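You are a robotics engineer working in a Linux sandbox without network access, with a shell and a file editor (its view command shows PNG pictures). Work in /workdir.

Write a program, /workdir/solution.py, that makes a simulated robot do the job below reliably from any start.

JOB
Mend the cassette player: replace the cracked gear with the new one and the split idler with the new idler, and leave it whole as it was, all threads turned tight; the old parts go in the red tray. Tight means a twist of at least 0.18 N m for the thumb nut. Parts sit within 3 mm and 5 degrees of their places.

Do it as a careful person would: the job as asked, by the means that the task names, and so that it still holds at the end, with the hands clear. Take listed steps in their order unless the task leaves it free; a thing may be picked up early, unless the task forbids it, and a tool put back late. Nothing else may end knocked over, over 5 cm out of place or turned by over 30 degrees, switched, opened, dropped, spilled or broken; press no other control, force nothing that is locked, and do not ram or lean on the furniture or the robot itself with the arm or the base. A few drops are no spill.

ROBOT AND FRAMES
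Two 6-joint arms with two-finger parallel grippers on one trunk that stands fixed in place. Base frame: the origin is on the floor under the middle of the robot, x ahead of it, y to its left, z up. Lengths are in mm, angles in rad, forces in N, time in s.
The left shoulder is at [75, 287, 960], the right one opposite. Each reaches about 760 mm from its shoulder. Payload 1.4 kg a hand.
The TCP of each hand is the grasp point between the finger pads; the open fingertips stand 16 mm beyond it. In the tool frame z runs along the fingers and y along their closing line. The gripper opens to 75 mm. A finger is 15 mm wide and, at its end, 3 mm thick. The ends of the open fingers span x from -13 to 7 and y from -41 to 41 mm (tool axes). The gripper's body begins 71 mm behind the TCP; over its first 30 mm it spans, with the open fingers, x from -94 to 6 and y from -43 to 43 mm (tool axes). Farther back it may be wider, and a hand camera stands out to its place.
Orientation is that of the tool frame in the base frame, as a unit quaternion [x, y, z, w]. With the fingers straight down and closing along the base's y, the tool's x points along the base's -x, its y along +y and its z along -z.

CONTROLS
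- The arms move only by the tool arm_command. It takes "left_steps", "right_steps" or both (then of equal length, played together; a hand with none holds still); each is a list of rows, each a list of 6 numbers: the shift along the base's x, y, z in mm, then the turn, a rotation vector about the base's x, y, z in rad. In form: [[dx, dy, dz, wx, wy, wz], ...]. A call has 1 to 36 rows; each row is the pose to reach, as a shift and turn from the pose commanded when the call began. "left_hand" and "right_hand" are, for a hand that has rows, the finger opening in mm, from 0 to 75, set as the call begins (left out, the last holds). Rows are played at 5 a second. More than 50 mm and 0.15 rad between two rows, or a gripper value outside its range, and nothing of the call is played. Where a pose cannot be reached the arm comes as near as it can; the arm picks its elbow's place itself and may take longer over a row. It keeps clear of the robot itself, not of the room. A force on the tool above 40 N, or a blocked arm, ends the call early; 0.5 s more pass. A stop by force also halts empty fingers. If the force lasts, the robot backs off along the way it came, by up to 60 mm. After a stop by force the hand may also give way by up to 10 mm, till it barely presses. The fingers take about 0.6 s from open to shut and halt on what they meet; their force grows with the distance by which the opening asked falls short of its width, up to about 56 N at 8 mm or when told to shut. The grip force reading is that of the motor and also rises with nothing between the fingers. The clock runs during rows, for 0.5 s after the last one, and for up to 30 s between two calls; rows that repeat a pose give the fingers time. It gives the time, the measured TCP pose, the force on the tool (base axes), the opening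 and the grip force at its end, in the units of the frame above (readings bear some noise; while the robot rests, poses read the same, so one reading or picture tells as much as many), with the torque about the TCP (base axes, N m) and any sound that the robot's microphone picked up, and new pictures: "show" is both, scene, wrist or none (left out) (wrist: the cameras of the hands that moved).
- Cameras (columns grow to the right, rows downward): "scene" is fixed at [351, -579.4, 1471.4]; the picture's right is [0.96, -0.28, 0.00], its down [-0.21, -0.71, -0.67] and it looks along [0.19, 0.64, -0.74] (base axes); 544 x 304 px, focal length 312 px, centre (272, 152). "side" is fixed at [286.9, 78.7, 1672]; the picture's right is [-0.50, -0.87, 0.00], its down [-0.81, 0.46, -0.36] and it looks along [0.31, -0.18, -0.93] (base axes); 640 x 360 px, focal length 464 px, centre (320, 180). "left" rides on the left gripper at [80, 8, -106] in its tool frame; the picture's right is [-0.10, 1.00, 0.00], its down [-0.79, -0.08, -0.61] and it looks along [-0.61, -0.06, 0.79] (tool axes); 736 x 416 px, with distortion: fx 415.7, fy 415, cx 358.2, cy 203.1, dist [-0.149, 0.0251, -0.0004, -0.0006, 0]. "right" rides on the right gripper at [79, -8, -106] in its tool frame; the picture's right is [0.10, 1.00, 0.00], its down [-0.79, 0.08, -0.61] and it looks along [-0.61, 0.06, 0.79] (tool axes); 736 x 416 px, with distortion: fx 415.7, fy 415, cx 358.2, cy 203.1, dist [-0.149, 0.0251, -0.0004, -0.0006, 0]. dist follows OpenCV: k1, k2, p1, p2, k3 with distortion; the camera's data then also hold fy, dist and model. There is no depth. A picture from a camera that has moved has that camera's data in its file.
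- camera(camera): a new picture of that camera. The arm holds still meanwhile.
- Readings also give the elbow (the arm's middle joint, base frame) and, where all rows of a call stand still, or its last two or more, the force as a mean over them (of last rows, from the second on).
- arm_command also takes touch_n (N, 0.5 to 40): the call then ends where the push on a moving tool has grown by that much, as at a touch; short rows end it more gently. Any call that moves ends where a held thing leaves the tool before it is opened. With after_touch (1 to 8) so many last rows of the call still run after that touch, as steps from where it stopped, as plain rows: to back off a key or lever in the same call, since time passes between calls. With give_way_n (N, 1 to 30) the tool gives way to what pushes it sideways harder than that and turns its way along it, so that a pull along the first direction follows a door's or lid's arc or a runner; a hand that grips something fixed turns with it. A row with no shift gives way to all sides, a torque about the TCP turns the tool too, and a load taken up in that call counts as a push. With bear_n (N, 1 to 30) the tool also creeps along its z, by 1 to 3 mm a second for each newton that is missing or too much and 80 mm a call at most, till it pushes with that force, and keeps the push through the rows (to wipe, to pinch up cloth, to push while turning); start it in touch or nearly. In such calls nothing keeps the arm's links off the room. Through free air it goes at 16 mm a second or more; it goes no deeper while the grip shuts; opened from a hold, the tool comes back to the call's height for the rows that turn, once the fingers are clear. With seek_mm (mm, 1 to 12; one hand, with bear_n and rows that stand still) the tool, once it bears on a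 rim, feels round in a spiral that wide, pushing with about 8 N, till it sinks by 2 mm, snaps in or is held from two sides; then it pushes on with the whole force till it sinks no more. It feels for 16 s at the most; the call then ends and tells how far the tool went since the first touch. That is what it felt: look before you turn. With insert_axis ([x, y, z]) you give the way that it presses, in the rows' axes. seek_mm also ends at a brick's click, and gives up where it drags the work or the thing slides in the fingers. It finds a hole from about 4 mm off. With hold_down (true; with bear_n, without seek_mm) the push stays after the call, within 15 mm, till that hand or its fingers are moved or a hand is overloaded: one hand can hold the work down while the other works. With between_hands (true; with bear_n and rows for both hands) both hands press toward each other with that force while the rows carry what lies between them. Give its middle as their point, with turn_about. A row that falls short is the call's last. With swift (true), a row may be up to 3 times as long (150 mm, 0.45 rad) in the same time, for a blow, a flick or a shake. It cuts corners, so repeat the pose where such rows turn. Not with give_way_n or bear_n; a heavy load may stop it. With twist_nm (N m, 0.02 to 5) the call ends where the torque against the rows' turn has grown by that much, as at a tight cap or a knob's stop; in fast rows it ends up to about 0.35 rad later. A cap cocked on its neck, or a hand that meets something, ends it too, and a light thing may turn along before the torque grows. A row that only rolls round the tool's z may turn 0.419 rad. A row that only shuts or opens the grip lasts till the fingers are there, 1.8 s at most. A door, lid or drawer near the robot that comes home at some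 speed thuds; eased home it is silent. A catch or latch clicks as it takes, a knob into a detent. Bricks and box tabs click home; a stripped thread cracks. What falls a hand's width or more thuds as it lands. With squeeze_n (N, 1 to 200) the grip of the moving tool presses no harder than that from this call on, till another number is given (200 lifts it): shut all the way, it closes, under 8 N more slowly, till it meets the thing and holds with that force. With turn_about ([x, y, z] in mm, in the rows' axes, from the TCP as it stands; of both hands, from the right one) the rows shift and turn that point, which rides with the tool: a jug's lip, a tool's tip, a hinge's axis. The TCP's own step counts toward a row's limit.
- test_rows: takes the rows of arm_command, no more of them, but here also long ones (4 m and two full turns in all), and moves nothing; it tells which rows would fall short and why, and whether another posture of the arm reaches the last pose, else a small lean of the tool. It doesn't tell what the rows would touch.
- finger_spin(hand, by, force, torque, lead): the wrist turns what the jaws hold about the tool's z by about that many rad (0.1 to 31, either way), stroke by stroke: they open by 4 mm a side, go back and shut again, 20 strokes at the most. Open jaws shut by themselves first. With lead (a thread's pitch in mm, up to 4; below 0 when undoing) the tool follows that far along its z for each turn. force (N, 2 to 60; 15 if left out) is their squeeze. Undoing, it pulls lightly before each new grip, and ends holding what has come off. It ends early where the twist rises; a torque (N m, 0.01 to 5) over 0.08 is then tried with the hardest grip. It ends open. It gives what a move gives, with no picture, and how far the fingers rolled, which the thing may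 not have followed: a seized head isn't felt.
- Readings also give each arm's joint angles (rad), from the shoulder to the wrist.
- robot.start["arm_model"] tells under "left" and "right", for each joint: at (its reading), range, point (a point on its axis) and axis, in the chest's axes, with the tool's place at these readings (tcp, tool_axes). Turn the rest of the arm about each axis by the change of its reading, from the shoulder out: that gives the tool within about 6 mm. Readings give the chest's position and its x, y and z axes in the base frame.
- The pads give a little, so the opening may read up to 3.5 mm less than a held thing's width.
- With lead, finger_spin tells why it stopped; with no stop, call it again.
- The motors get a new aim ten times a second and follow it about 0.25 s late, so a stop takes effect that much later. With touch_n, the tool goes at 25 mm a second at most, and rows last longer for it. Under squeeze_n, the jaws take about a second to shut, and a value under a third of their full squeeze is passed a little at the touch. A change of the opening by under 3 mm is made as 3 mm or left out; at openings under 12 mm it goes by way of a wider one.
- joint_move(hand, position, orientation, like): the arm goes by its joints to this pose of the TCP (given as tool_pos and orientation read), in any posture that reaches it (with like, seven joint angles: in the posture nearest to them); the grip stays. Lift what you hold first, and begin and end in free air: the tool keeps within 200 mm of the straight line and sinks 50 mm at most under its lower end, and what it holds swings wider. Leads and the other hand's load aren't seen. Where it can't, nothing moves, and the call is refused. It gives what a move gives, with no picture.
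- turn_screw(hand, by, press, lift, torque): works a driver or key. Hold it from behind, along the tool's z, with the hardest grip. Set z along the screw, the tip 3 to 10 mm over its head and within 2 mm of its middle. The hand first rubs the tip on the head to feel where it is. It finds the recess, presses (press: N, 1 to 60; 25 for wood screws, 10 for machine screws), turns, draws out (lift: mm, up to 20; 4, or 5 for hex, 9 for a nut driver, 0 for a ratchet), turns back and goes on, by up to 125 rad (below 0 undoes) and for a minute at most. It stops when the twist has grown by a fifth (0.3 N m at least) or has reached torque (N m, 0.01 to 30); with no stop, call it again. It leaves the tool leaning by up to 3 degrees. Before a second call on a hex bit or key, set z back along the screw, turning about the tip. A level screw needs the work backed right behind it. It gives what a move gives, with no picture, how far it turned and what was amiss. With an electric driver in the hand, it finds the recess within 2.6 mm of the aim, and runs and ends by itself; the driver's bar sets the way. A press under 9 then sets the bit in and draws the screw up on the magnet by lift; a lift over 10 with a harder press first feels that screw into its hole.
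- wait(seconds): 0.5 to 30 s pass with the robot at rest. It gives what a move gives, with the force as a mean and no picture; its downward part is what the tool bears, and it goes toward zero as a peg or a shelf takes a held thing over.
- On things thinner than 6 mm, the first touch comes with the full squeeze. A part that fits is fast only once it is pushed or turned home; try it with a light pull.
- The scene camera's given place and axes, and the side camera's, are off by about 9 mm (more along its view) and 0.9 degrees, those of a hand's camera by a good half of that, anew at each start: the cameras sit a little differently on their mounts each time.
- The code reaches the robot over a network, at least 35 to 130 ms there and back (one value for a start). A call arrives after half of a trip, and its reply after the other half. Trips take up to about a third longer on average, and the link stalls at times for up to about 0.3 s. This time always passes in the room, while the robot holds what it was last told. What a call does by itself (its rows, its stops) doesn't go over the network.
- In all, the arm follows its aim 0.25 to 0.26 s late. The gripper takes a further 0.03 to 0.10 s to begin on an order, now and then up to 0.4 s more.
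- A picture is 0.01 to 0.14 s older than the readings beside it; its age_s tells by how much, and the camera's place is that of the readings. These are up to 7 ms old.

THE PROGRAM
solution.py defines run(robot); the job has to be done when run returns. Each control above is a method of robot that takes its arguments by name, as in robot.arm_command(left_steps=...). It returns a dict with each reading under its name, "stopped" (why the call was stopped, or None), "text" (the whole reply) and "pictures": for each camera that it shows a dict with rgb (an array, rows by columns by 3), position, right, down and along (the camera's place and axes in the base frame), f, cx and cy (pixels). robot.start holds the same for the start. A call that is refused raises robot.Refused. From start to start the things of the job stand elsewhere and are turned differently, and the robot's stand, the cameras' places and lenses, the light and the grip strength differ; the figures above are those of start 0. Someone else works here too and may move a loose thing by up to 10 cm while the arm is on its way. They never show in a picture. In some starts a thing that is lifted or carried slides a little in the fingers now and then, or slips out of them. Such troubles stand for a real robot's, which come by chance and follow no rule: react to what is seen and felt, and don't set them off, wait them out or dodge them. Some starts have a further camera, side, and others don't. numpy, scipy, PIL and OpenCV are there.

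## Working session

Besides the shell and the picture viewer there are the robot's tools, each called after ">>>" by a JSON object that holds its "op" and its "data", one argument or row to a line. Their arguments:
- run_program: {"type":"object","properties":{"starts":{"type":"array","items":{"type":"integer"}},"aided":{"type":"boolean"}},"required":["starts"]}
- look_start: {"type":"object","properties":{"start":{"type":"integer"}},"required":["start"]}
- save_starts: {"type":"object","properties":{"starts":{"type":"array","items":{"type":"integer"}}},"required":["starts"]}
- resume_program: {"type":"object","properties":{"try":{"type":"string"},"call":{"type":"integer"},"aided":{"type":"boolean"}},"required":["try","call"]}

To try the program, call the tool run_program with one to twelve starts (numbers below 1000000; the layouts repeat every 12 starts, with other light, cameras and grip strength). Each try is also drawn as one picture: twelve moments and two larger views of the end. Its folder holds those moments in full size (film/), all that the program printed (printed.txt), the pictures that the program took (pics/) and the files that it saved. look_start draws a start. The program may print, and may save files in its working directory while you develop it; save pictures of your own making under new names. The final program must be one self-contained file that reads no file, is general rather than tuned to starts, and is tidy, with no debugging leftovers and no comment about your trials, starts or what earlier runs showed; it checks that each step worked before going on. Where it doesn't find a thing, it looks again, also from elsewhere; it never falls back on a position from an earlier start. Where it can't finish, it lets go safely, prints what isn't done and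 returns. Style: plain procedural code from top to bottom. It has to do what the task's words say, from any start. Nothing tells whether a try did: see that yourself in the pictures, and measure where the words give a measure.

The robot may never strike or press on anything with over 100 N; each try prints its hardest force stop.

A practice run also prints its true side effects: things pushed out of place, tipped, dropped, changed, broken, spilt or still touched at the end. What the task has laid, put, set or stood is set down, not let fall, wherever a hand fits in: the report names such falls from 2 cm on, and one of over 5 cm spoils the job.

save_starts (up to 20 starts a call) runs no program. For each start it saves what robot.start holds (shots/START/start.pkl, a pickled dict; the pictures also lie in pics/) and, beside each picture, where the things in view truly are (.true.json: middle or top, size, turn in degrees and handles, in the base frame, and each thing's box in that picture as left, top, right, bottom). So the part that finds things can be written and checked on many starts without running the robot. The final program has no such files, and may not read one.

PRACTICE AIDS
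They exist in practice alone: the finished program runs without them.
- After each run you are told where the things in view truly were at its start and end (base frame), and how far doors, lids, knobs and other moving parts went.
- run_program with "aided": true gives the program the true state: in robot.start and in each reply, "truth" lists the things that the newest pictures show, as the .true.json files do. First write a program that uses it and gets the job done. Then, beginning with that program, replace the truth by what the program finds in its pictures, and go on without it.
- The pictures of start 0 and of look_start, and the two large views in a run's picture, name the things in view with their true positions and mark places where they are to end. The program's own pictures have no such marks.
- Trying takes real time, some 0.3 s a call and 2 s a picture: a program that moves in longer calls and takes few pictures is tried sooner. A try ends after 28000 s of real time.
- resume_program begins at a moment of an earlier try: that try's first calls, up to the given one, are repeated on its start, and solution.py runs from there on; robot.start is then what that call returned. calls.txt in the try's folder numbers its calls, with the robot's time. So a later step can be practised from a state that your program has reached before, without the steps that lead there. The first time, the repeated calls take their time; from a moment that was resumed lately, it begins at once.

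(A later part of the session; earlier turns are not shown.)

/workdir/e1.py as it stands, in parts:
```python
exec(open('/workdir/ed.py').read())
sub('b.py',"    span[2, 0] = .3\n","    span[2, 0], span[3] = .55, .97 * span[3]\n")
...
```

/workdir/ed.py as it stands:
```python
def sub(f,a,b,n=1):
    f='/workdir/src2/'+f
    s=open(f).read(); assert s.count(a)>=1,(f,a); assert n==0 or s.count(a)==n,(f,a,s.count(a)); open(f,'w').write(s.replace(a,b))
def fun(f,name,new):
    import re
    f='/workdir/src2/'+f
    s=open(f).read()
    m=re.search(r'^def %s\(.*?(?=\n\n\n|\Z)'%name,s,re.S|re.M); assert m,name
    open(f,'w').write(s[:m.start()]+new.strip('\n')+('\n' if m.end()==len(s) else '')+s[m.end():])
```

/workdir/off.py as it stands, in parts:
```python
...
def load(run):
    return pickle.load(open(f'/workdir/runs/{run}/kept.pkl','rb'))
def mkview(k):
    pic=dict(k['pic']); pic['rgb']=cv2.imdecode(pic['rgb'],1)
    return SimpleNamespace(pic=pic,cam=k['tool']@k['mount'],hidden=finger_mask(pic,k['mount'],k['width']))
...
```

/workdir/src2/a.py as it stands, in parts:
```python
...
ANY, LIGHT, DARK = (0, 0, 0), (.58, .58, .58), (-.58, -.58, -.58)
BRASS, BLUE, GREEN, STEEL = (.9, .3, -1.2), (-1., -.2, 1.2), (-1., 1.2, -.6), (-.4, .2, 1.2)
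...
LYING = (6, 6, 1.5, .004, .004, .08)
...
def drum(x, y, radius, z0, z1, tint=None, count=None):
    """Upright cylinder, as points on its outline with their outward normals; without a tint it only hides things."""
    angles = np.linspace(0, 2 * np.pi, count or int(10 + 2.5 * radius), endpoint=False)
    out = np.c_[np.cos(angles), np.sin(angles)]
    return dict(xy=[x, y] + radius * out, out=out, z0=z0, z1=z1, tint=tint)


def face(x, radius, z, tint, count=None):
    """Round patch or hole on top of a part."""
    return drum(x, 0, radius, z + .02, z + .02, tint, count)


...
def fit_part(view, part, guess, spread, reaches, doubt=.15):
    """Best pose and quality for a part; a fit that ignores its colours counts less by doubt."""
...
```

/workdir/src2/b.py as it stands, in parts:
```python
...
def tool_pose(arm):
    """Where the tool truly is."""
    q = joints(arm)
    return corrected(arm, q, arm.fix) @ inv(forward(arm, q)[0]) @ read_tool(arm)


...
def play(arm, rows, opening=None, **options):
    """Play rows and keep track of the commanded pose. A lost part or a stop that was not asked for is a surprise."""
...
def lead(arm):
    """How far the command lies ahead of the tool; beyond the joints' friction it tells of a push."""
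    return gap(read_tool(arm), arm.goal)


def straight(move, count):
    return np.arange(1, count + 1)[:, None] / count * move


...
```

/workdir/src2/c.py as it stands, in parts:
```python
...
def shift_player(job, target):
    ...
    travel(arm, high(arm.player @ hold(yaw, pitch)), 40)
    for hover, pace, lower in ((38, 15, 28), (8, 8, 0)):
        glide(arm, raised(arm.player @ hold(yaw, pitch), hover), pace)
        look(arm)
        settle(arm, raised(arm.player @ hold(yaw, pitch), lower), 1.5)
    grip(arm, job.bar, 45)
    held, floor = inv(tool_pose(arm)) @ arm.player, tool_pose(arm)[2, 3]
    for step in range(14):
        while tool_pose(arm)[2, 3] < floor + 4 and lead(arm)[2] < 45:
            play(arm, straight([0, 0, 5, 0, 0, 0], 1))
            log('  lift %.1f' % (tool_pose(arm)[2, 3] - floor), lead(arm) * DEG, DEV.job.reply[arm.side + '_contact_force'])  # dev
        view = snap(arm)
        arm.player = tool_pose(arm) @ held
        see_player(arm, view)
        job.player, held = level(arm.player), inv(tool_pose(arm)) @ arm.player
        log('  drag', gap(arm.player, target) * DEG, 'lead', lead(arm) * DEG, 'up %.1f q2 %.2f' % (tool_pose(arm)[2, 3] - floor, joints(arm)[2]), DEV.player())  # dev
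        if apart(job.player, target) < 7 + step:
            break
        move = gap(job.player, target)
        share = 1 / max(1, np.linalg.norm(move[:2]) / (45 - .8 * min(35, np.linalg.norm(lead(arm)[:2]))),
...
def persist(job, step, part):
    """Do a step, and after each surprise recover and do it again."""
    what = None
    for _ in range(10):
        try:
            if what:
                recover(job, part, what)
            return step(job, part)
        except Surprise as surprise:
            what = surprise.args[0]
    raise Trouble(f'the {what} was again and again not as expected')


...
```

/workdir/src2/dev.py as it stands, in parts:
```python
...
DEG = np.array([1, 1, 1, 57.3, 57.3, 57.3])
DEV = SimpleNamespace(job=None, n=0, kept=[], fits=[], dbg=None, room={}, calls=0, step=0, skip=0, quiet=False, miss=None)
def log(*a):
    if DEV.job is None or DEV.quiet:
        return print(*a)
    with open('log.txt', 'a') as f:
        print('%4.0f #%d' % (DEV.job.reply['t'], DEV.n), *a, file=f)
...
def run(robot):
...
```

```bash
cd /workdir && for s in 21 20 18 13; do echo == $s; grep -E "tray red|work place|shift|lift|drag|down|nut |SAID|SURP|BIG" runs/031_start$s/log.txt | cut -c7-190 | sed 's/  */ /g' | awk '/lift/{l=$0;n++;next} {if(n)print "   ("n") "l; n=0; print}'; done
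```

```text
== 21
14 tray red 1.0 [ 566.6 -347.7] [136.1 123. ]
14 tray red 1.0 [441. -66.] [18. 18.]
14 tray red 1.4 [ 588.2 -339.9] [164.7 141.8]
44 work place 540.2882069565438 501.2939641926943 39.463917471664956 17.056042579200835
44 shift right 3.141592653589793 0.4 2.4205603906185567 [-10. -30. 0. 0. 0. 17.2]
   (11) 46 lift 4.4 [14. 7.3 45.6 2.4 -4.6 -0.6] [-6.4, -1.7, -14.5]
47 drag [ 7.7 -25. -2.9 -1. -2.6 16.7] lead [13.8 7.1 45.5 2.4 -4.5 -0.6] up 4.6 q2 0.97 [([496.0, -100.0, 779.0], -105.0, 2)]
48 drag [ 5.5 -3.1 -4.2 -0.7 -3.8 2.9] lead [16.5 7.6 43.7 3.8 -5.2 -0.3] up 6.0 q2 0.87 [([488.0, -122.0, 780.0], -91.0, 4)]
49 drag [-1.9 0.5 -4. -0.6 -3.7 -0.1] lead [14.9 8.1 43.9 3.9 -4.9 -0.3] up 5.8 q2 0.78 [([493.0, -126.0, 780.0], -88.0, 3)]
49 down 1.2 [ 5. 0.9 5.2 0.6 -1.2 -0.2] [([491.0, -126.0, 776.0], -88.0, 0)]
50 nut right 467.57331528167117 (0.6, 2.05)
50 nut right 501.9425708259505 (1.4, 2.05)
50 shift right 3.141592653589793 0.30000000000000004 1.8598266592055988 [ 6.2 21.8 0. 0. 0. -12.5]
   (11) 52 lift 5.4 [13.9 5.3 46.3 1.9 -4.7 -0.4] [-3.5, -1.8, -15.3]
53 drag [ 27.4 29.2 -4.4 -0.4 -3.8 -12.8] lead [13.9 5.3 46.5 1.9 -4.7 -0.4] up 5.2 q2 1.02 [([474.0, -132.0, 781.0], -88.0, 3)]
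54 drag [-2.7 5.2 -4.4 -0.9 -2.5 -2.7] lead [ 7.9 5.7 46.1 2.1 -4.1 -0.6] up 5.7 q2 0.57 [([506.0, -112.0, 779.0], -98.0, 2)]
55 drag [ 0.7 2.3 -3.8 -0.8 -2.3 -0.5] lead [ 9.2 7.6 46.6 2.5 -4.2 -1.1] up 5.1 q2 0.62 [([504.0, -109.0, 778.0], -100.0, 2)]
55 down 1.2 [ 3.2 2.3 4.6 0.8 -0.5 -0.2] [([502.0, -109.0, 776.0], -100.0, 0)]
== 20
14 tray red 1.0 [ 407.2 -147.5] [160.6 143. ]
42 work place 566.5093997075568 446.8965654760751 -1.7392760090475008 15.447508784997552
42 shift left 0 0.20000000000000004 1.2052450311387906 [-140. -20. 0. 0. 0. -0.]
   (8) 44 lift 4.6 [ 5.7 -5.6 38.3 -1.4 -2.6 0.1] [3.6, -1.4, -15.1]
45 drag [-132.4 -22. -3.1 0.3 -0.7 0.1] lead [ 5.7 -5.4 39.1 -1.4 -2.6 0.1] up 3.8 q2 1.09 [([485.0, 81.0, 777.0], -66.0, 1)]
   (1) 45 lift 4.8 [ 1.9 -9. 43.3 -2.4 -2.4 -0.4] [13.0, -6.5, -16.9]
46 drag [-98.5 -20. -3. 0.2 -0.2 -0.5] lead [ 2.2 -9.5 44.2 -2.4 -2.5 -0.4] up 3.9 q2 1.32 [([451.0, 78.0, 776.0], -65.0, 0)]
47 drag [-53. -14.3 -4.8 -0.2 -1.3 0. ] lead [ 9.9 -10.5 42.2 -3.1 -3.7 -0.1] up 6.1 q2 1.50 [([406.0, 71.0, 779.0], -65.0, 1)]
48 drag [-17.8 -7. -5.8 -0.4 -1.6 0.2] lead [ 12.4 -11.8 41.1 -3.4 -4.1 0.2] up 7.3 q2 1.63 [([370.0, 64.0, 780.0], -66.0, 2)]
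49 drag [ 2.2 0.2 -7.8 -0.4 -1.8 0. ] lead [ 14.3 -11.5 38.9 -3.4 -4.3 0.2] up 9.5 q2 1.69 [([350.0, 56.0, 782.0], -66.0, 2)]
49 down 2.3 [ 2.5 -2.2 8.3 -0.5 -0.2 -0.1] [([347.0, 57.0, 776.0], -66.0, 0)]
50 nut right 425.19292127805414 (-1.5, 1.5)
50 nut left 343.65526745557423 (-1.5, 1.5)
50 shift left 0 0.1 0.6016334876836962 [122. 15.6 0. 0. 0. 0. ]
   (7) 52 lift 6.0 [ 7.6 -7. 28.7 -2.1 -2.1 -0.1] [-3.5, 3.8, -13.9]
53 drag [131.1 9.3 -4. -1.2 -1.4 0.1] lead [ 7.6 -7. 28.9 -2.1 -2.1 -0.1] up 5.8 q2 1.70 [([340.0, 63.0, 779.0], -66.0, 2)]
54 drag [102.9 10.5 -3.4 0.4 -1.5 0.4] lead [15.4 -4.7 30.2 -1.9 -3.9 0.2] up 4.7 q2 1.54 [([367.0, 61.0, 778.0], -66.0, 2)]
55 drag [75.3 8.5 -3.7 0.6 -1.5 -0.1] lead [19.9 -3.5 30. -1.9 -4.5 0. ] up 4.9 q2 1.39 [([394.0, 63.0, 778.0], -66.0, 2)]
56 drag [48.5 6. -3.9 0.8 -1.6 -0.2] lead [21.7 -2.8 29.7 -1.7 -5.2 0.1] up 5.2 q2 1.22 [([420.0, 66.0, 778.0], -66.0, 2)]
57 drag [23.2 4.3 -4.3 0.9 -1.6 -0.3] lead [23.8 -1.3 29.3 -1.6 -5.8 0.1] up 5.6 q2 1.03 [([444.0, 69.0, 778.0], -66.0, 2)]
58 drag [ 1.6 2.2 -4.4 1. -1.8 0.1] lead [25. 0.8 29.1 -1.6 -6.3 0.2] up 5.9 q2 0.81 [([466.0, 71.0, 779.0], -66.0, 3)]
58 down 1.9 [ 4.4 1.8 5.1 -0.2 -0.7 0. ] [([464.0, 70.0, 776.0], -66.0, 0)]
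== 18
14 tray red 1.0 [ 529.2 -174.1] [166. 133.4]
44 work place 608.1263758266155 451.9857899742941 14.582989612456686 12.704845143816442
44 shift left 0 0.30000000000000004 1.8211324931984487 [-130. -80. 0. 0. 0. -28.7]
   (10) 46 lift 5.3 [12.1 -7.7 43.7 -2.4 -4.5 0.2] [-19.4, 8.2, -13.2]
47 drag [-115.7 -85.5 -5. -0.4 -1.1 -28.7] lead [11.7 -7.6 43.1 -2.2 -4.3 0. ] up 5.9 q2 0.90 [([510.0, 82.0, 779.0], -53.0, 1)]
48 drag [-97.1 -73.3 -2.9 0.3 0.2 -23.8] lead [ 5.4 -15.2 45.7 -3.6 -3.3 -1.4] up 3.4 q2 1.03 [([493.0, 74.0, 776.0], -58.0, 0)]
49 drag [-71.9 -57.6 -2.4 0.5 0.2 -18. ] lead [ 5.2 -18.8 46.2 -4.4 -3.3 -1.7] up 3.0 q2 1.13 [([470.0, 62.0, 776.0], -64.0, 0)]
50 drag [-49.2 -39.9 -2.4 0.5 0.1 -12.5] lead [ 4.9 -19.4 46. -4.9 -3.3 -1.8] up 3.2 q2 1.19 [([450.0, 47.0, 776.0], -69.0, 0)]
51 drag [-24.6 -21.9 -2.5 0.4 -0.1 -6.1] lead [ 6.4 -19.8 45.8 -5.2 -3.2 -1.1] up 3.3 q2 1.24 [([428.0, 31.0, 776.0], -76.0, 0)]
52 drag [-2.5 -3.1 -2.7 0.5 -0.5 -1. ] lead [ 7. -20. 45.6 -5.3 -3.2 -1.3] up 3.5 q2 1.26 [([409.0, 15.0, 776.0], -81.0, 0)]
52 down 0.7 [-0.7 -1.8 3.8 -0.5 0.1 -0.2] [([408.0, 15.0, 776.0], -81.0, 0)]
53 nut right 430.7912336204411 (-1.5, 1.5)
53 nut left 430.1270142227954 (-1.5, 1.5)
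53 shift left 0 0.30000000000000004 1.8142691692195327 [114. 66.4 0. 0. 0. 24.8]
   (8) 55 lift 4.4 [ 9.9 -8.9 34.8 -2.2 -2.9 0.3] [-2.2, 2.0, -17.4]
56 drag [125.7 59.1 -2.4 0.3 -1.3 24.3] lead [ 9.8 -8.4 35.4 -2.2 -2.9 0.3] up 3.8 q2 1.45 [([397.0, 23.0, 778.0], -81.0, 1)]
57 drag [108.5 48.4 -3.9 1.1 -2.4 20.2] lead [21.3 -5.5 33.8 -2.6 -5. 2.1] up 5.2 q2 1.34 [([411.0, 31.0, 779.0], -77.0, 3)]
58 drag [82.7 35.4 -3.6 1.2 -1.7 14.4] lead [21.9 -7.1 34. -2.7 -5.2 1.1] up 5.0 q2 1.25 [([434.0, 42.0, 778.0], -71.0, 2)]
59 drag [63.9 30.2 -3.9 1.3 -1.9 10.4] lead [27.1 -2. 33.5 -2.5 -6.1 1.4] up 5.4 q2 1.14 [([451.0, 45.0, 779.0], -67.0, 3)]
60 drag [41.9 19.8 -4. 1.3 -1.5 7. ] lead [26.4 -2.4 33.5 -2.3 -6.2 1.6] up 5.5 q2 1.02 [([471.0, 53.0, 779.0], -64.0, 2)]
61 drag [25.1 15.4 -4.7 1.6 -1.9 3.8] lead [30.5 2.9 32.6 -1.8 -7.1 2. ] up 6.3 q2 0.87 [([486.0, 55.0, 779.0], -60.0, 3)]
62 drag [ 6.9 7.4 -4.5 1.5 -1.7 1.1] lead [30.1 5.7 32.8 -1.3 -7. 2. ] up 6.0 q2 0.73 [([503.0, 61.0, 779.0], -58.0, 3)]
63 drag [-3.4 -0.4 -4. 1.2 -1.1 -0.2] lead [27.4 5.8 33.3 -1.2 -6.3 1.7] up 5.6 q2 0.68 [([513.0, 69.0, 778.0], -56.0, 2)]
63 down 2.3 [ 2.9 2.2 4.2 -0.6 -0.2 0.4] [([512.0, 68.0, 776.0], -56.0, 0)]
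== 13
14 tray red 1.0 [ 475.1 -329.5] [159.9 130.9]
34 work place 541.8590218139739 451.63353843358266 -6.864423754850179 27.416221962679423
34 shift right 3.141592653589793 0.30000000000000004 1.8024508896910125 [-100. 0. 0. 0. 0. -0.]
   (10) 36 lift 5.6 [13. 6.4 44.5 2.1 -4.6 -0.1] [-5.2, -3.0, -13.4]
37 drag [-84.1 4.8 -5.9 0.3 -1.6 0. ] lead [13.1 6.2 44.8 2.3 -4.7 -0.1] up 5.3 q2 1.03 [([524.0, -105.0, 778.0], -145.0, 1)]
38 drag [-57.1 5.2 -2.5 -0.2 0.4 -0.2] lead [ 9. 9.4 46.3 2.5 -4.2 0.1] up 3.8 q2 1.28 [([495.0, -107.0, 776.0], -146.0, 0)]
39 drag [-15.1 4.3 -3.7 0.1 0. -0.1] lead [16.1 11.3 45.3 3.4 -5.5 -0. ] up 4.9 q2 1.50 [([453.0, -105.0, 777.0], -146.0, 0)]
40 drag [ 2.2 1.2 -3.9 0.1 -0. -0.1] lead [18.2 12.4 45.2 3.6 -5.8 -0.1] up 5.1 q2 1.57 [([436.0, -102.0, 777.0], -146.0, 1)]
40 down 1.0 [ 1.4 1.2 5.2 0.4 -0.5 0.2] [([435.0, -102.0, 776.0], -146.0, 0)]
41 nut right 318.26969555834853 (-1.5, 1.5)
41 nut right 447.2954308095091 (-1.5, 1.5)
41 shift right 3.141592653589793 0.20000000000000004 1.2173862557672992 [82. 1.4 0. 0. 0. -0. ]
   (7) 43 lift 4.1 [10.2 6. 30.9 1.5 -2.8 -0.2] [2.7, 1.6, -16.0]
44 drag [93.6 9.8 -3.5 0.5 -0.7 -0.3] lead [ 9.7 6.5 31.4 1.4 -2.6 -0.1] up 3.6 q2 1.60 [([424.0, -108.0, 778.0], -145.0, 1)]
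   (2) 44 lift 4.6 [18.5 7.8 40.9 2.7 -5.2 0. ] [-8.5, -3.2, -13.7]
45 drag [66.7 6.8 -4.3 -0.2 -0.2 0.3] lead [18.2 7.6 40.7 2.5 -5.1 0. ] up 4.8 q2 1.36 [([450.0, -106.0, 777.0], -146.0, 1)]
   (1) 45 lift 6.2 [16.9 5.3 44.3 2.5 -5.1 0.1] [-7.1, -2.1, -14.5]
46 drag [34.7 1. -4.5 -0.4 1. 0. ] lead [16.7 5.2 44.2 2.5 -5.1 0.1] up 6.2 q2 1.12 [([480.0, -100.0, 778.0], -146.0, 1)]
47 drag [ 5.8 0.6 -2.7 -0.2 0.4 0.2] lead [18.1 5.7 46.3 2.5 -5.8 0.3] up 4.3 q2 0.81 [([509.0, -100.0, 776.0], -146.0, 0)]
47 down 1.5 [ 0.4 0. 3.8 0.1 -0.2 -0. ] [([510.0, -100.0, 776.0], -146.0, 0)]
```

```bash
cd /workdir && python3 - <<'E'
exec(open('/workdir/ed.py').read())
sub('c.py','''        while tool_pose(arm)[2, 3] < floor + 4 and lead(arm)[2] < 45:
            play(arm, straight([0, 0, 5, 0, 0, 0], 1))
            log('  lift %.1f' % (tool_pose(arm)[2, 3] - floor), lead(arm) * DEG, DEV.job.reply[arm.side + '_contact_force'])  # dev
''','''        for _ in range(10):
            if tool_pose(arm)[2, 3] < floor + 4 and lead(arm)[2] < 45:
                play(arm, [[0, 0, 5, 0, 0, 0]])
''')
E
for r in runs/0{19,20,21,22,23,24}_start10; do echo $r; grep -nE "left the tool|SURPRISE" $r/log.txt | cut -c1-90,200-330| head -5; done
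```

```text
runs/019_start10
runs/020_start10
runs/021_start10
12: 953 #112 RESET stopped in row 5 (right hand): the held thing left the tool; the command pose is now the measured one
89:1308 #159 RESET stopped in row 15 (right hand): the held thing left the tool; the commaded pose is now the measured one
106:1351 #169 RESET stops so far: 1 | stopped in row 4 (right hand): the held thing left t tool; the commanded pose is now the measured one
118:1371 #177 RESET stops so far: 1 | stopped in row 1 (right hand): the held thing left t tool; the commanded pose is now the measured one
130:1391 #185 RESET stops so far: 1 | stopped in row 1 (right hand): the held thing left t tool; the commanded pose is now the measured one
runs/022_start10
runs/023_start10
runs/024_start10
166: 529 #99 SAID stopped in row 2 (right hand): the held thing left the tool; the command
167: 529 #99 SURPRISE part tip [-65.4   0.7 117.6] ax [-0.1 -0.5] yaw -151 q2 0.93 q5 -1.3 ('thumb nut', [397.0, -262.0, 747.0], -125.0, 0)]
277: 849 #159 SURPRISE part tip [-185.8 -110.8   45. ] ax [-5.4  0.1] yaw 178 q2 1.05 q5 -, 156.0, 0), ('split idler', [553.0, -356.0, 748.0], -68.0, 0)]
445:1379 #250 SURPRISE part tip [195.6 -58.5   6.9] ax [-0.2 -0.3] yaw 89 q2 1.83 q5 0.04  -61.0, 180), ('thumb nut', [463.0, -196.0, 808.0], -146.0, 0)]
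455:1406 #255 SAID stopped in row 3 (right hand): the held thing left the tool; the comman
```

```bash
cd /workdir && sed -n '160,178p;436,470p' runs/024_start10/log.txt | cut -c1-200; python3 - <<'E'
import cv2,numpy as np
ims=[cv2.imread(f'/workdir/runs/024_start10/d{n:03d}.jpg') for n in (247,248,249,250)]
cv2.imwrite('/workdir/v.png',np.vstack([np.hstack(ims[:2]),np.hstack(ims[2:])]))
E
```

```text
 500 #97    sits True 0.84 up 3.9
 509 #97    undo rise 1.5 tip [-66.5  -1.7  72.8] ax [-0.5 -0.2] yaw -150 q2 1.10 q5 -1.37 w 24.3 F [9.2, 6.4, 0.1] Mz -0.1 lead [ 1.7 -2.2  5.2 -0.5 -0.5  0. ] TRUE 814.0 162.0
 517 #98    look 0.76 [-0.1  0.1  0.1  0.1  0.1  0. ]
 517 #99    see inner thumb nut 0.83 0.65 0.83 0.65 [ 0.2 -0.2  0.5  0.3  0.  -0. ]
 517 #99    sits True 0.83 up 4.4
 526 #99    undo rise 10.9 tip [-65.9  -1.3  82.9] ax [ 0.2 -0.7] yaw -151 q2 1.03 q5 -1.37 w 24.1 F [0.3, 0.2, -2.4] Mz 0.02 lead [ 2.3 -0.6  5.6  0.  -0.7  0.1] TRUE 825.0 -28.0
 529 #99 SAID stopped in row 2 (right hand): the held thing left the tool; the commanded pose is now the measured one
 529 #99 SURPRISE part tip [-65.4   0.7 117.6] ax [-0.1 -0.5] yaw -151 q2 0.93 q5 -1.37 w 5.3 F [4.5, 3.7, 0.4] Mz 0.0 lead [0. 0. 0. 0. 0. 0.] [('thumb nut', [509.0, -61.0, 781.0], -132.0, 180), ('th
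 535 #100    look 0.81 [ 0.6  0.6 -0.4 -0.2 -0.6  0.1]
 535 #101    see inner thumb nut 0.12 0.17 0.12 0.19 [-0.   0.1 -1.8 -0.   0.  -0. ]
 535 #101    sits False 0.19 up -1.8
 538 #102    see inner thumb nut 0.28 0.43 [-1.2 -2.3  0.2  0.  -0.  -0. ]
 538 #103    see inner thumb nut 0.21 0.32 [-2.6  1.  -1.4  0.  -0.   0. ]
 538 #104    see inner thumb nut 0.10 0.44 [ 2.1  1.   0.8 -0.  -0.  -0. ]
 538 #105    see inner thumb nut 0.22 0.17 [ 2.2 -2.4 -0.   0.   0.   0. ]
 538 #105 pick out inner thumb nut [('0.44', array([377.9, -74. , 766.8])), ('0.43', array([506.5, -87.8, 772.2])), ('0.32', array([379.2, -53. , 764.6]))]
 541 #106    see inner thumb nut 0.15 0.47 [-0.1 -0.1 -0.8 -0.  -0.   0. ]
 541 #107    see inner thumb nut 0.73 0.53 [ 1.4  0.1 -0.6 -0.   0.   0. ]
 541 #108    see inner thumb nut 0.22 0.19 [ 1.5  0.1 -0.1  0.   0.   0. ]
1352 #247    sits True 0.85 up -0.2
1355 #247 SAID stopped in row 3 (right hand): the torque grew by the amount asked; the commanded pose is now the measured one
1355 #247    do up 13 up 0.0 True tip [64.8  0.5 66.4] ax [-0.6  0. ] yaw -169 q2 1.52 q5 -1.31 w 23.9 F [5.2, 3.1, 0.6] Mz -0.09 lead [0. 0. 0. 0. 0. 0.] TRUE 808.0 -146.0
1358 #247 === step 12 mount inner thumb nut call 877
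1358 #247 take inner thumb nut right pitch 0.0 cost 1.0 d 328 turn -0.0
1364 #248    see inner thumb nut 0.69 0.57 0.69 0.57 [ 2.  -0.8 -2.4  0.   0.   0. ]
1366 #249    see inner thumb nut 0.69 0.53 0.69 0.53 [ 0.2  0.3 -0.7  0.   0.   0. ]
1372 #249    floor True 6.8 0.2 [ 1.9  0.7 -6.6]
1379 #250    see inner thumb nut 0.40 0.37 0.40 0.35 [-3.4  0.2 -0.   0.  -0.   0. ]
1379 #250 SURPRISE part tip [195.6 -58.5   6.9] ax [-0.2 -0.3] yaw 89 q2 1.83 q5 0.04 w 24.1 F [-0.9, 0.4, -0.2] Mz 0.0 lead [ 1.6 -0.2  2.4 -0.2 -0.2 -0.9] [('thumb nut', [394.0, -322.0, 747.0], -61.
1385 #251    see inner thumb nut 0.54 0.62 [ 2.9  0.1 -0.9  0.   0.   0. ]
1385 #252    see inner thumb nut 0.61 0.29 [-2.6 -0.9  2.4  0.  -0.  -0. ]
1385 #252 pick out inner thumb nut [('0.62', array([ 367.5, -305.8,  739.1])), ('0.61', array([ 467. , -171.7,  774.4]))]
1385 #252 take inner thumb nut right pitch 0.0 cost 1.0 d 325 turn 0.0
1389 #253    see inner thumb nut 0.66 0.54 0.66 0.54 [ 3.6  1.  -3.8  0.   0.   0. ]
1391 #254    see inner thumb nut 0.68 0.56 0.68 0.56 [ 0.5 -0.2 -1.2 -0.   0.   0. ]
1398 #254    floor True 6.2 0.2 [ 0.4  1.5 -8.7]
1405 #255    see inner thumb nut 0.42 0.30 0.42 0.31 [-2.7  0.3  0.  -0.  -0.   0. ]
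1405 #255    held [ 3.7 -0.2 24. ] tip [194.7 -58.2   7.4] ax [-0.5 -0.1] yaw 90 q2 1.83 q5 0.04 w 24.1 F [0.5, -0.6, 0.7] Mz 0.01 lead [ 0.3 -0.1  1.6 -0.2  0.1 -1.1]
1406 #255 SAID stopped in row 3 (right hand): the held thing left the tool; the commanded pose is now the measured one
1406 #255 SURPRISE part tip [194.1 -58.9  13. ] ax [-0.5 -0.1] yaw 90 q2 1.83 q5 0.04 w 2.8 F [8.1, -1.5, -2.5] Mz -0.04 lead [0. 0. 0. 0. 0. 0.] [('thumb nut', [396.0, -322.0, 747.0], -66.0, 180), ('
1412 #256    see inner thumb nut 0.57 0.61 [ 3.1 -0.9 -0.7  0.   0.   0. ]
1412 #257    see inner thumb nut 0.62 0.30 [-3.  -1.5  2.1  0.  -0.  -0. ]
1412 #258    see inner thumb nut 0.18 0.41 [ 2.   2.4  0.6  0.   0.  -0. ]
1412 #258 pick out inner thumb nut [('0.62', array([ 467.3, -172. ,  774.1])), ('0.61', array([ 368.4, -304.8,  739.3])), ('0.41', array([ 361.3, -172.6,  766.6]))]
1412 #258 take inner thumb nut right pitch 0.0 cost 15.7 d 431 turn -0.3
1416 #259    see inner thumb nut 0.11 0.09 0.33 0.22 [-5.3 -9.1 -0.1 -0.  -0.  -0. ]
1416 #259 SURPRISE part tip [50.9 19.9 79.8] ax [-0.3  0.1] yaw 92 q2 1.09 q5 0.31 w 39.0 F [1.1, 0.7, 1.5] Mz -0.01 lead [ 0.7  2.2 -2.  -0.1 -0.1  0.3] [('thumb nut', [396.0, -322.0, 747.0], -66.0, 
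1420 #260    see inner thumb nut 0.27 0.50 [ 0.8 -1.9 -0.3 -0.   0.   0. ]
1420 #261    see inner thumb nut 0.27 0.39 [ 1.6  0.8 -0.2  0.   0.   0. ]
1420 #262    see inner thumb nut 0.12 0.30 [-0.7  1.2  0.1 -0.  -0.  -0. ]
1420 #263    see inner thumb nut 0.14 0.27 [ 1.4  1.3 -0.7  0.   0.   0. ]
1420 #263 pick out inner thumb nut [('0.50', array([507.1, -85.3, 771.7])), ('0.39', array([380.4, -57.1, 765.8])), ('0.30', array([378.1, -79.3, 766.1]))]
1423 #264    see inner thumb nut 0.17 0.33 [ 0.2  3.  -0.1  0.   0.   0. ]
1423 #265    see inner thumb nut 0.24 0.35 [-0.9  2.8  0.8 -0.   0.  -0. ]
```

View /workdir/v.png

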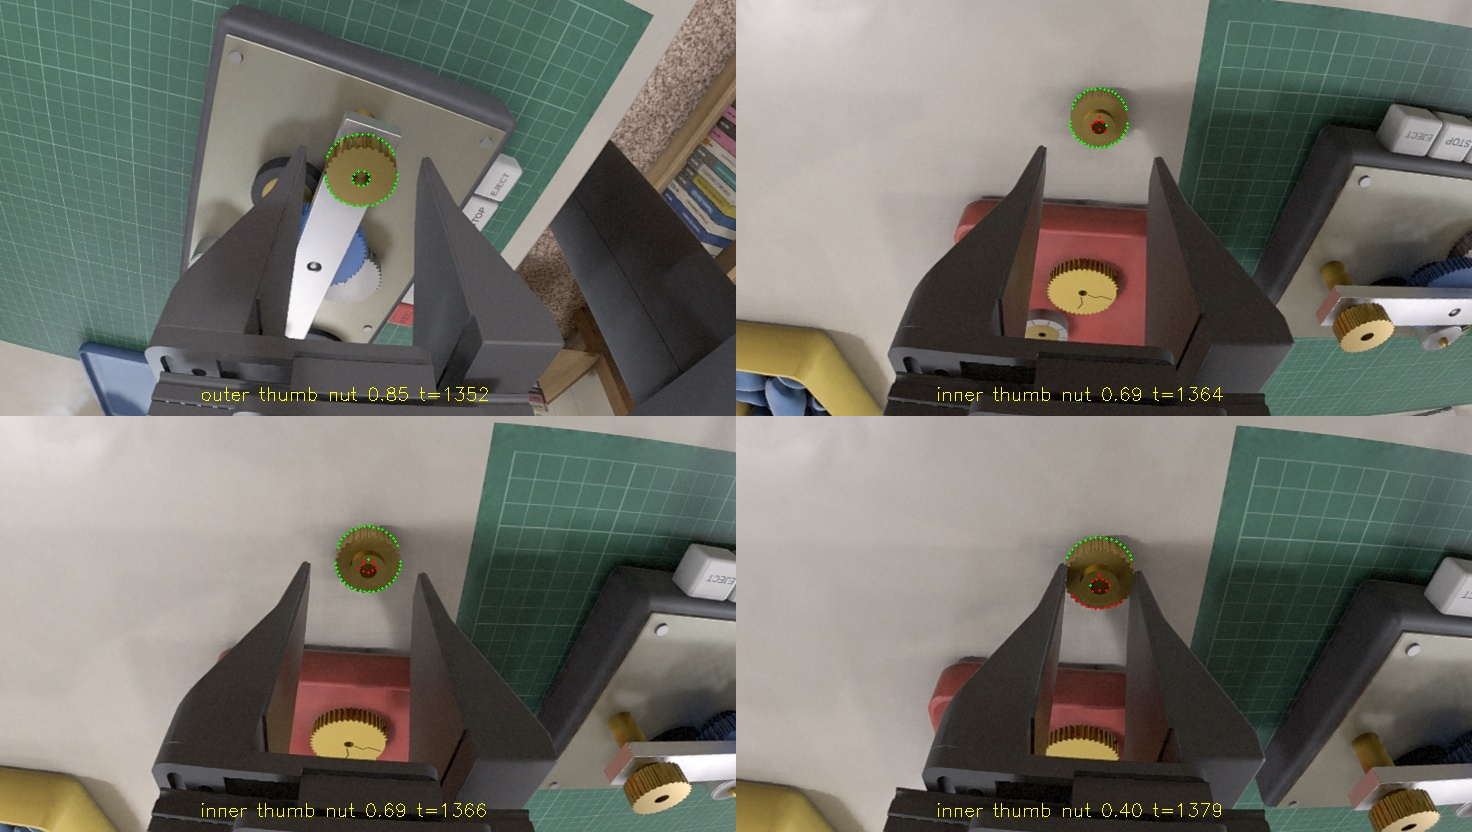

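```bash
cd /workdir && cat > t4.py <<'E'
exec(open('off.py').read())
import glob
bore=face(0,3.05,14,DARK,10)
def shapes(r=6.3,n=None):
    return ([drum(0,0,12.6,4,14,BRASS),bore],[drum(0,0,12.6,0,10,BRASS),drum(0,0,r,10,14,ANY,n),bore])
def test(run,rs=(6.3,)):
    try: K=load(run)
    except Exception as e: return
    for i,k in enumerate(K):
        if k['part'] or not k.get('truth'): continue
        for nm,f,u,pl in k['parts'][:2]:
            if f or pl is None or np.linalg.norm(k['tool'][:2,3]-pl[:2,3])>25 or not 28<k['tool'][2,3]-pl[2,3]<75: continue
            t=min([t for t in k['truth'] if t['name']=='thumb nut'],key=lambda t:np.linalg.norm(np.array(t['centre'])-pl[:3,3]),default=None)
            if t is None or np.linalg.norm(np.array(t['centre'])-pl[:3,3])>45: continue
            v=mkview(k); o=[]
            for sh in [shapes()[0]]+[shapes(r)[1] for r in rs]:
                p=SimpleNamespace(solids=sh,name='n'); o.append(fit_part(v,p,pl,LYING,(10,30))[1])
            yield run,i,t['tilt'],np.round(o,2)
for r in test('024_start10',(5.5,6,6.5,7)): print(r[:3],list(r[3]))
res=[r for run in sorted(glob.glob('runs/030_start*')) for r in test(run[5:])]
a=np.array([r[3] for r in res]); print(len(a)); print(np.round(np.sort(a[:,0]-a[:,1]),2).tolist()); print(a[:,0].min(),a[:,1].max())
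E
python3 t4.py | sed 's/np.float64//g'
```

```text
('024_start10', 55, 180) [(0.69), (0.62), (0.58), (0.64), (0.66)]
('024_start10', 56, 180) [(0.68), (0.61), (0.58), (0.64), (0.69)]
('024_start10', 121, 0) [(0.81), (0.47), (0.45), (0.45), (0.46)]
('024_start10', 122, 0) [(0.83), (0.51), (0.51), (0.49), (0.47)]
('024_start10', 141, 180) [(0.69), (0.73), (0.67), (0.67), (0.77)]
('024_start10', 142, 180) [(0.69), (0.67), (0.61), (0.66), (0.73)]
('024_start10', 143, 180) [(0.66), (0.57), (0.55), (0.62), (0.73)]
('024_start10', 147, 180) [(0.67), (0.6), (0.57), (0.64), (0.78)]
('024_start10', 149, 0) [(0.33), (0.27), (0.24), (0.25), (0.26)]
('024_start10', 153, 180) [(0.67), (0.69), (0.67), (0.69), (0.75)]
('024_start10', 154, 180) [(0.69), (0.65), (0.64), (0.66), (0.74)]
('024_start10', 155, 180) [(0.65), (0.59), (0.56), (0.63), (0.78)]
('024_start10', 157, 180) [(0.66), (0.7), (0.66), (0.69), (0.76)]
('024_start10', 158, 180) [(0.68), (0.66), (0.6), (0.66), (0.76)]
('024_start10', 159, 180) [(0.66), (0.61), (0.56), (0.64), (0.77)]
40
[0.31, 0.33, 0.33, 0.34, 0.34, 0.34, 0.34, 0.34, 0.34, 0.34, 0.35, 0.35, 0.35, 0.35, 0.36, 0.36, 0.36, 0.36, 0.36, 0.36, 0.36, 0.37, 0.37, 0.37, 0.37, 0.37, 0.37, 0.37, 0.37, 0.37, 0.37, 0.37, 0.38, 0.38, 0.38, 0.39, 0.39, 0.39, 0.39, 0.4]
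0.78 0.54
```

```bash
cd /workdir && sed -i 's/^for r in test(.024_start10.,.*/for r in test("024_start10",(7,7.3,7.6,8,8.5)): print(r[:3],list(r[3]))/; /^res=/d; /^a=np/d' t4.py && python3 t4.py | sed 's/np.float64//g'
```

```text
('024_start10', 55, 180) [(0.69), (0.66), (0.62), (0.56), (0.51), (0.51)]
('024_start10', 56, 180) [(0.68), (0.69), (0.65), (0.57), (0.49), (0.52)]
('024_start10', 121, 0) [(0.81), (0.46), (0.43), (0.43), (0.44), (0.41)]
('024_start10', 122, 0) [(0.83), (0.47), (0.47), (0.46), (0.44), (0.42)]
('024_start10', 141, 180) [(0.69), (0.77), (0.76), (0.69), (0.55), (0.51)]
('024_start10', 142, 180) [(0.69), (0.73), (0.71), (0.63), (0.54), (0.53)]
('024_start10', 143, 180) [(0.66), (0.73), (0.75), (0.66), (0.57), (0.54)]
('024_start10', 147, 180) [(0.67), (0.78), (0.77), (0.66), (0.53), (0.45)]
('024_start10', 149, 0) [(0.33), (0.26), (0.27), (0.26), (0.25), (0.21)]
('024_start10', 153, 180) [(0.67), (0.75), (0.74), (0.69), (0.57), (0.54)]
('024_start10', 154, 180) [(0.69), (0.74), (0.74), (0.65), (0.51), (0.51)]
('024_start10', 155, 180) [(0.65), (0.78), (0.76), (0.65), (0.51), (0.47)]
('024_start10', 157, 180) [(0.66), (0.76), (0.74), (0.67), (0.54), (0.52)]
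('024_start10', 158, 180) [(0.68), (0.76), (0.75), (0.67), (0.54), (0.53)]
('024_start10', 159, 180) [(0.66), (0.77), (0.77), (0.66), (0.54), (0.55)]
```

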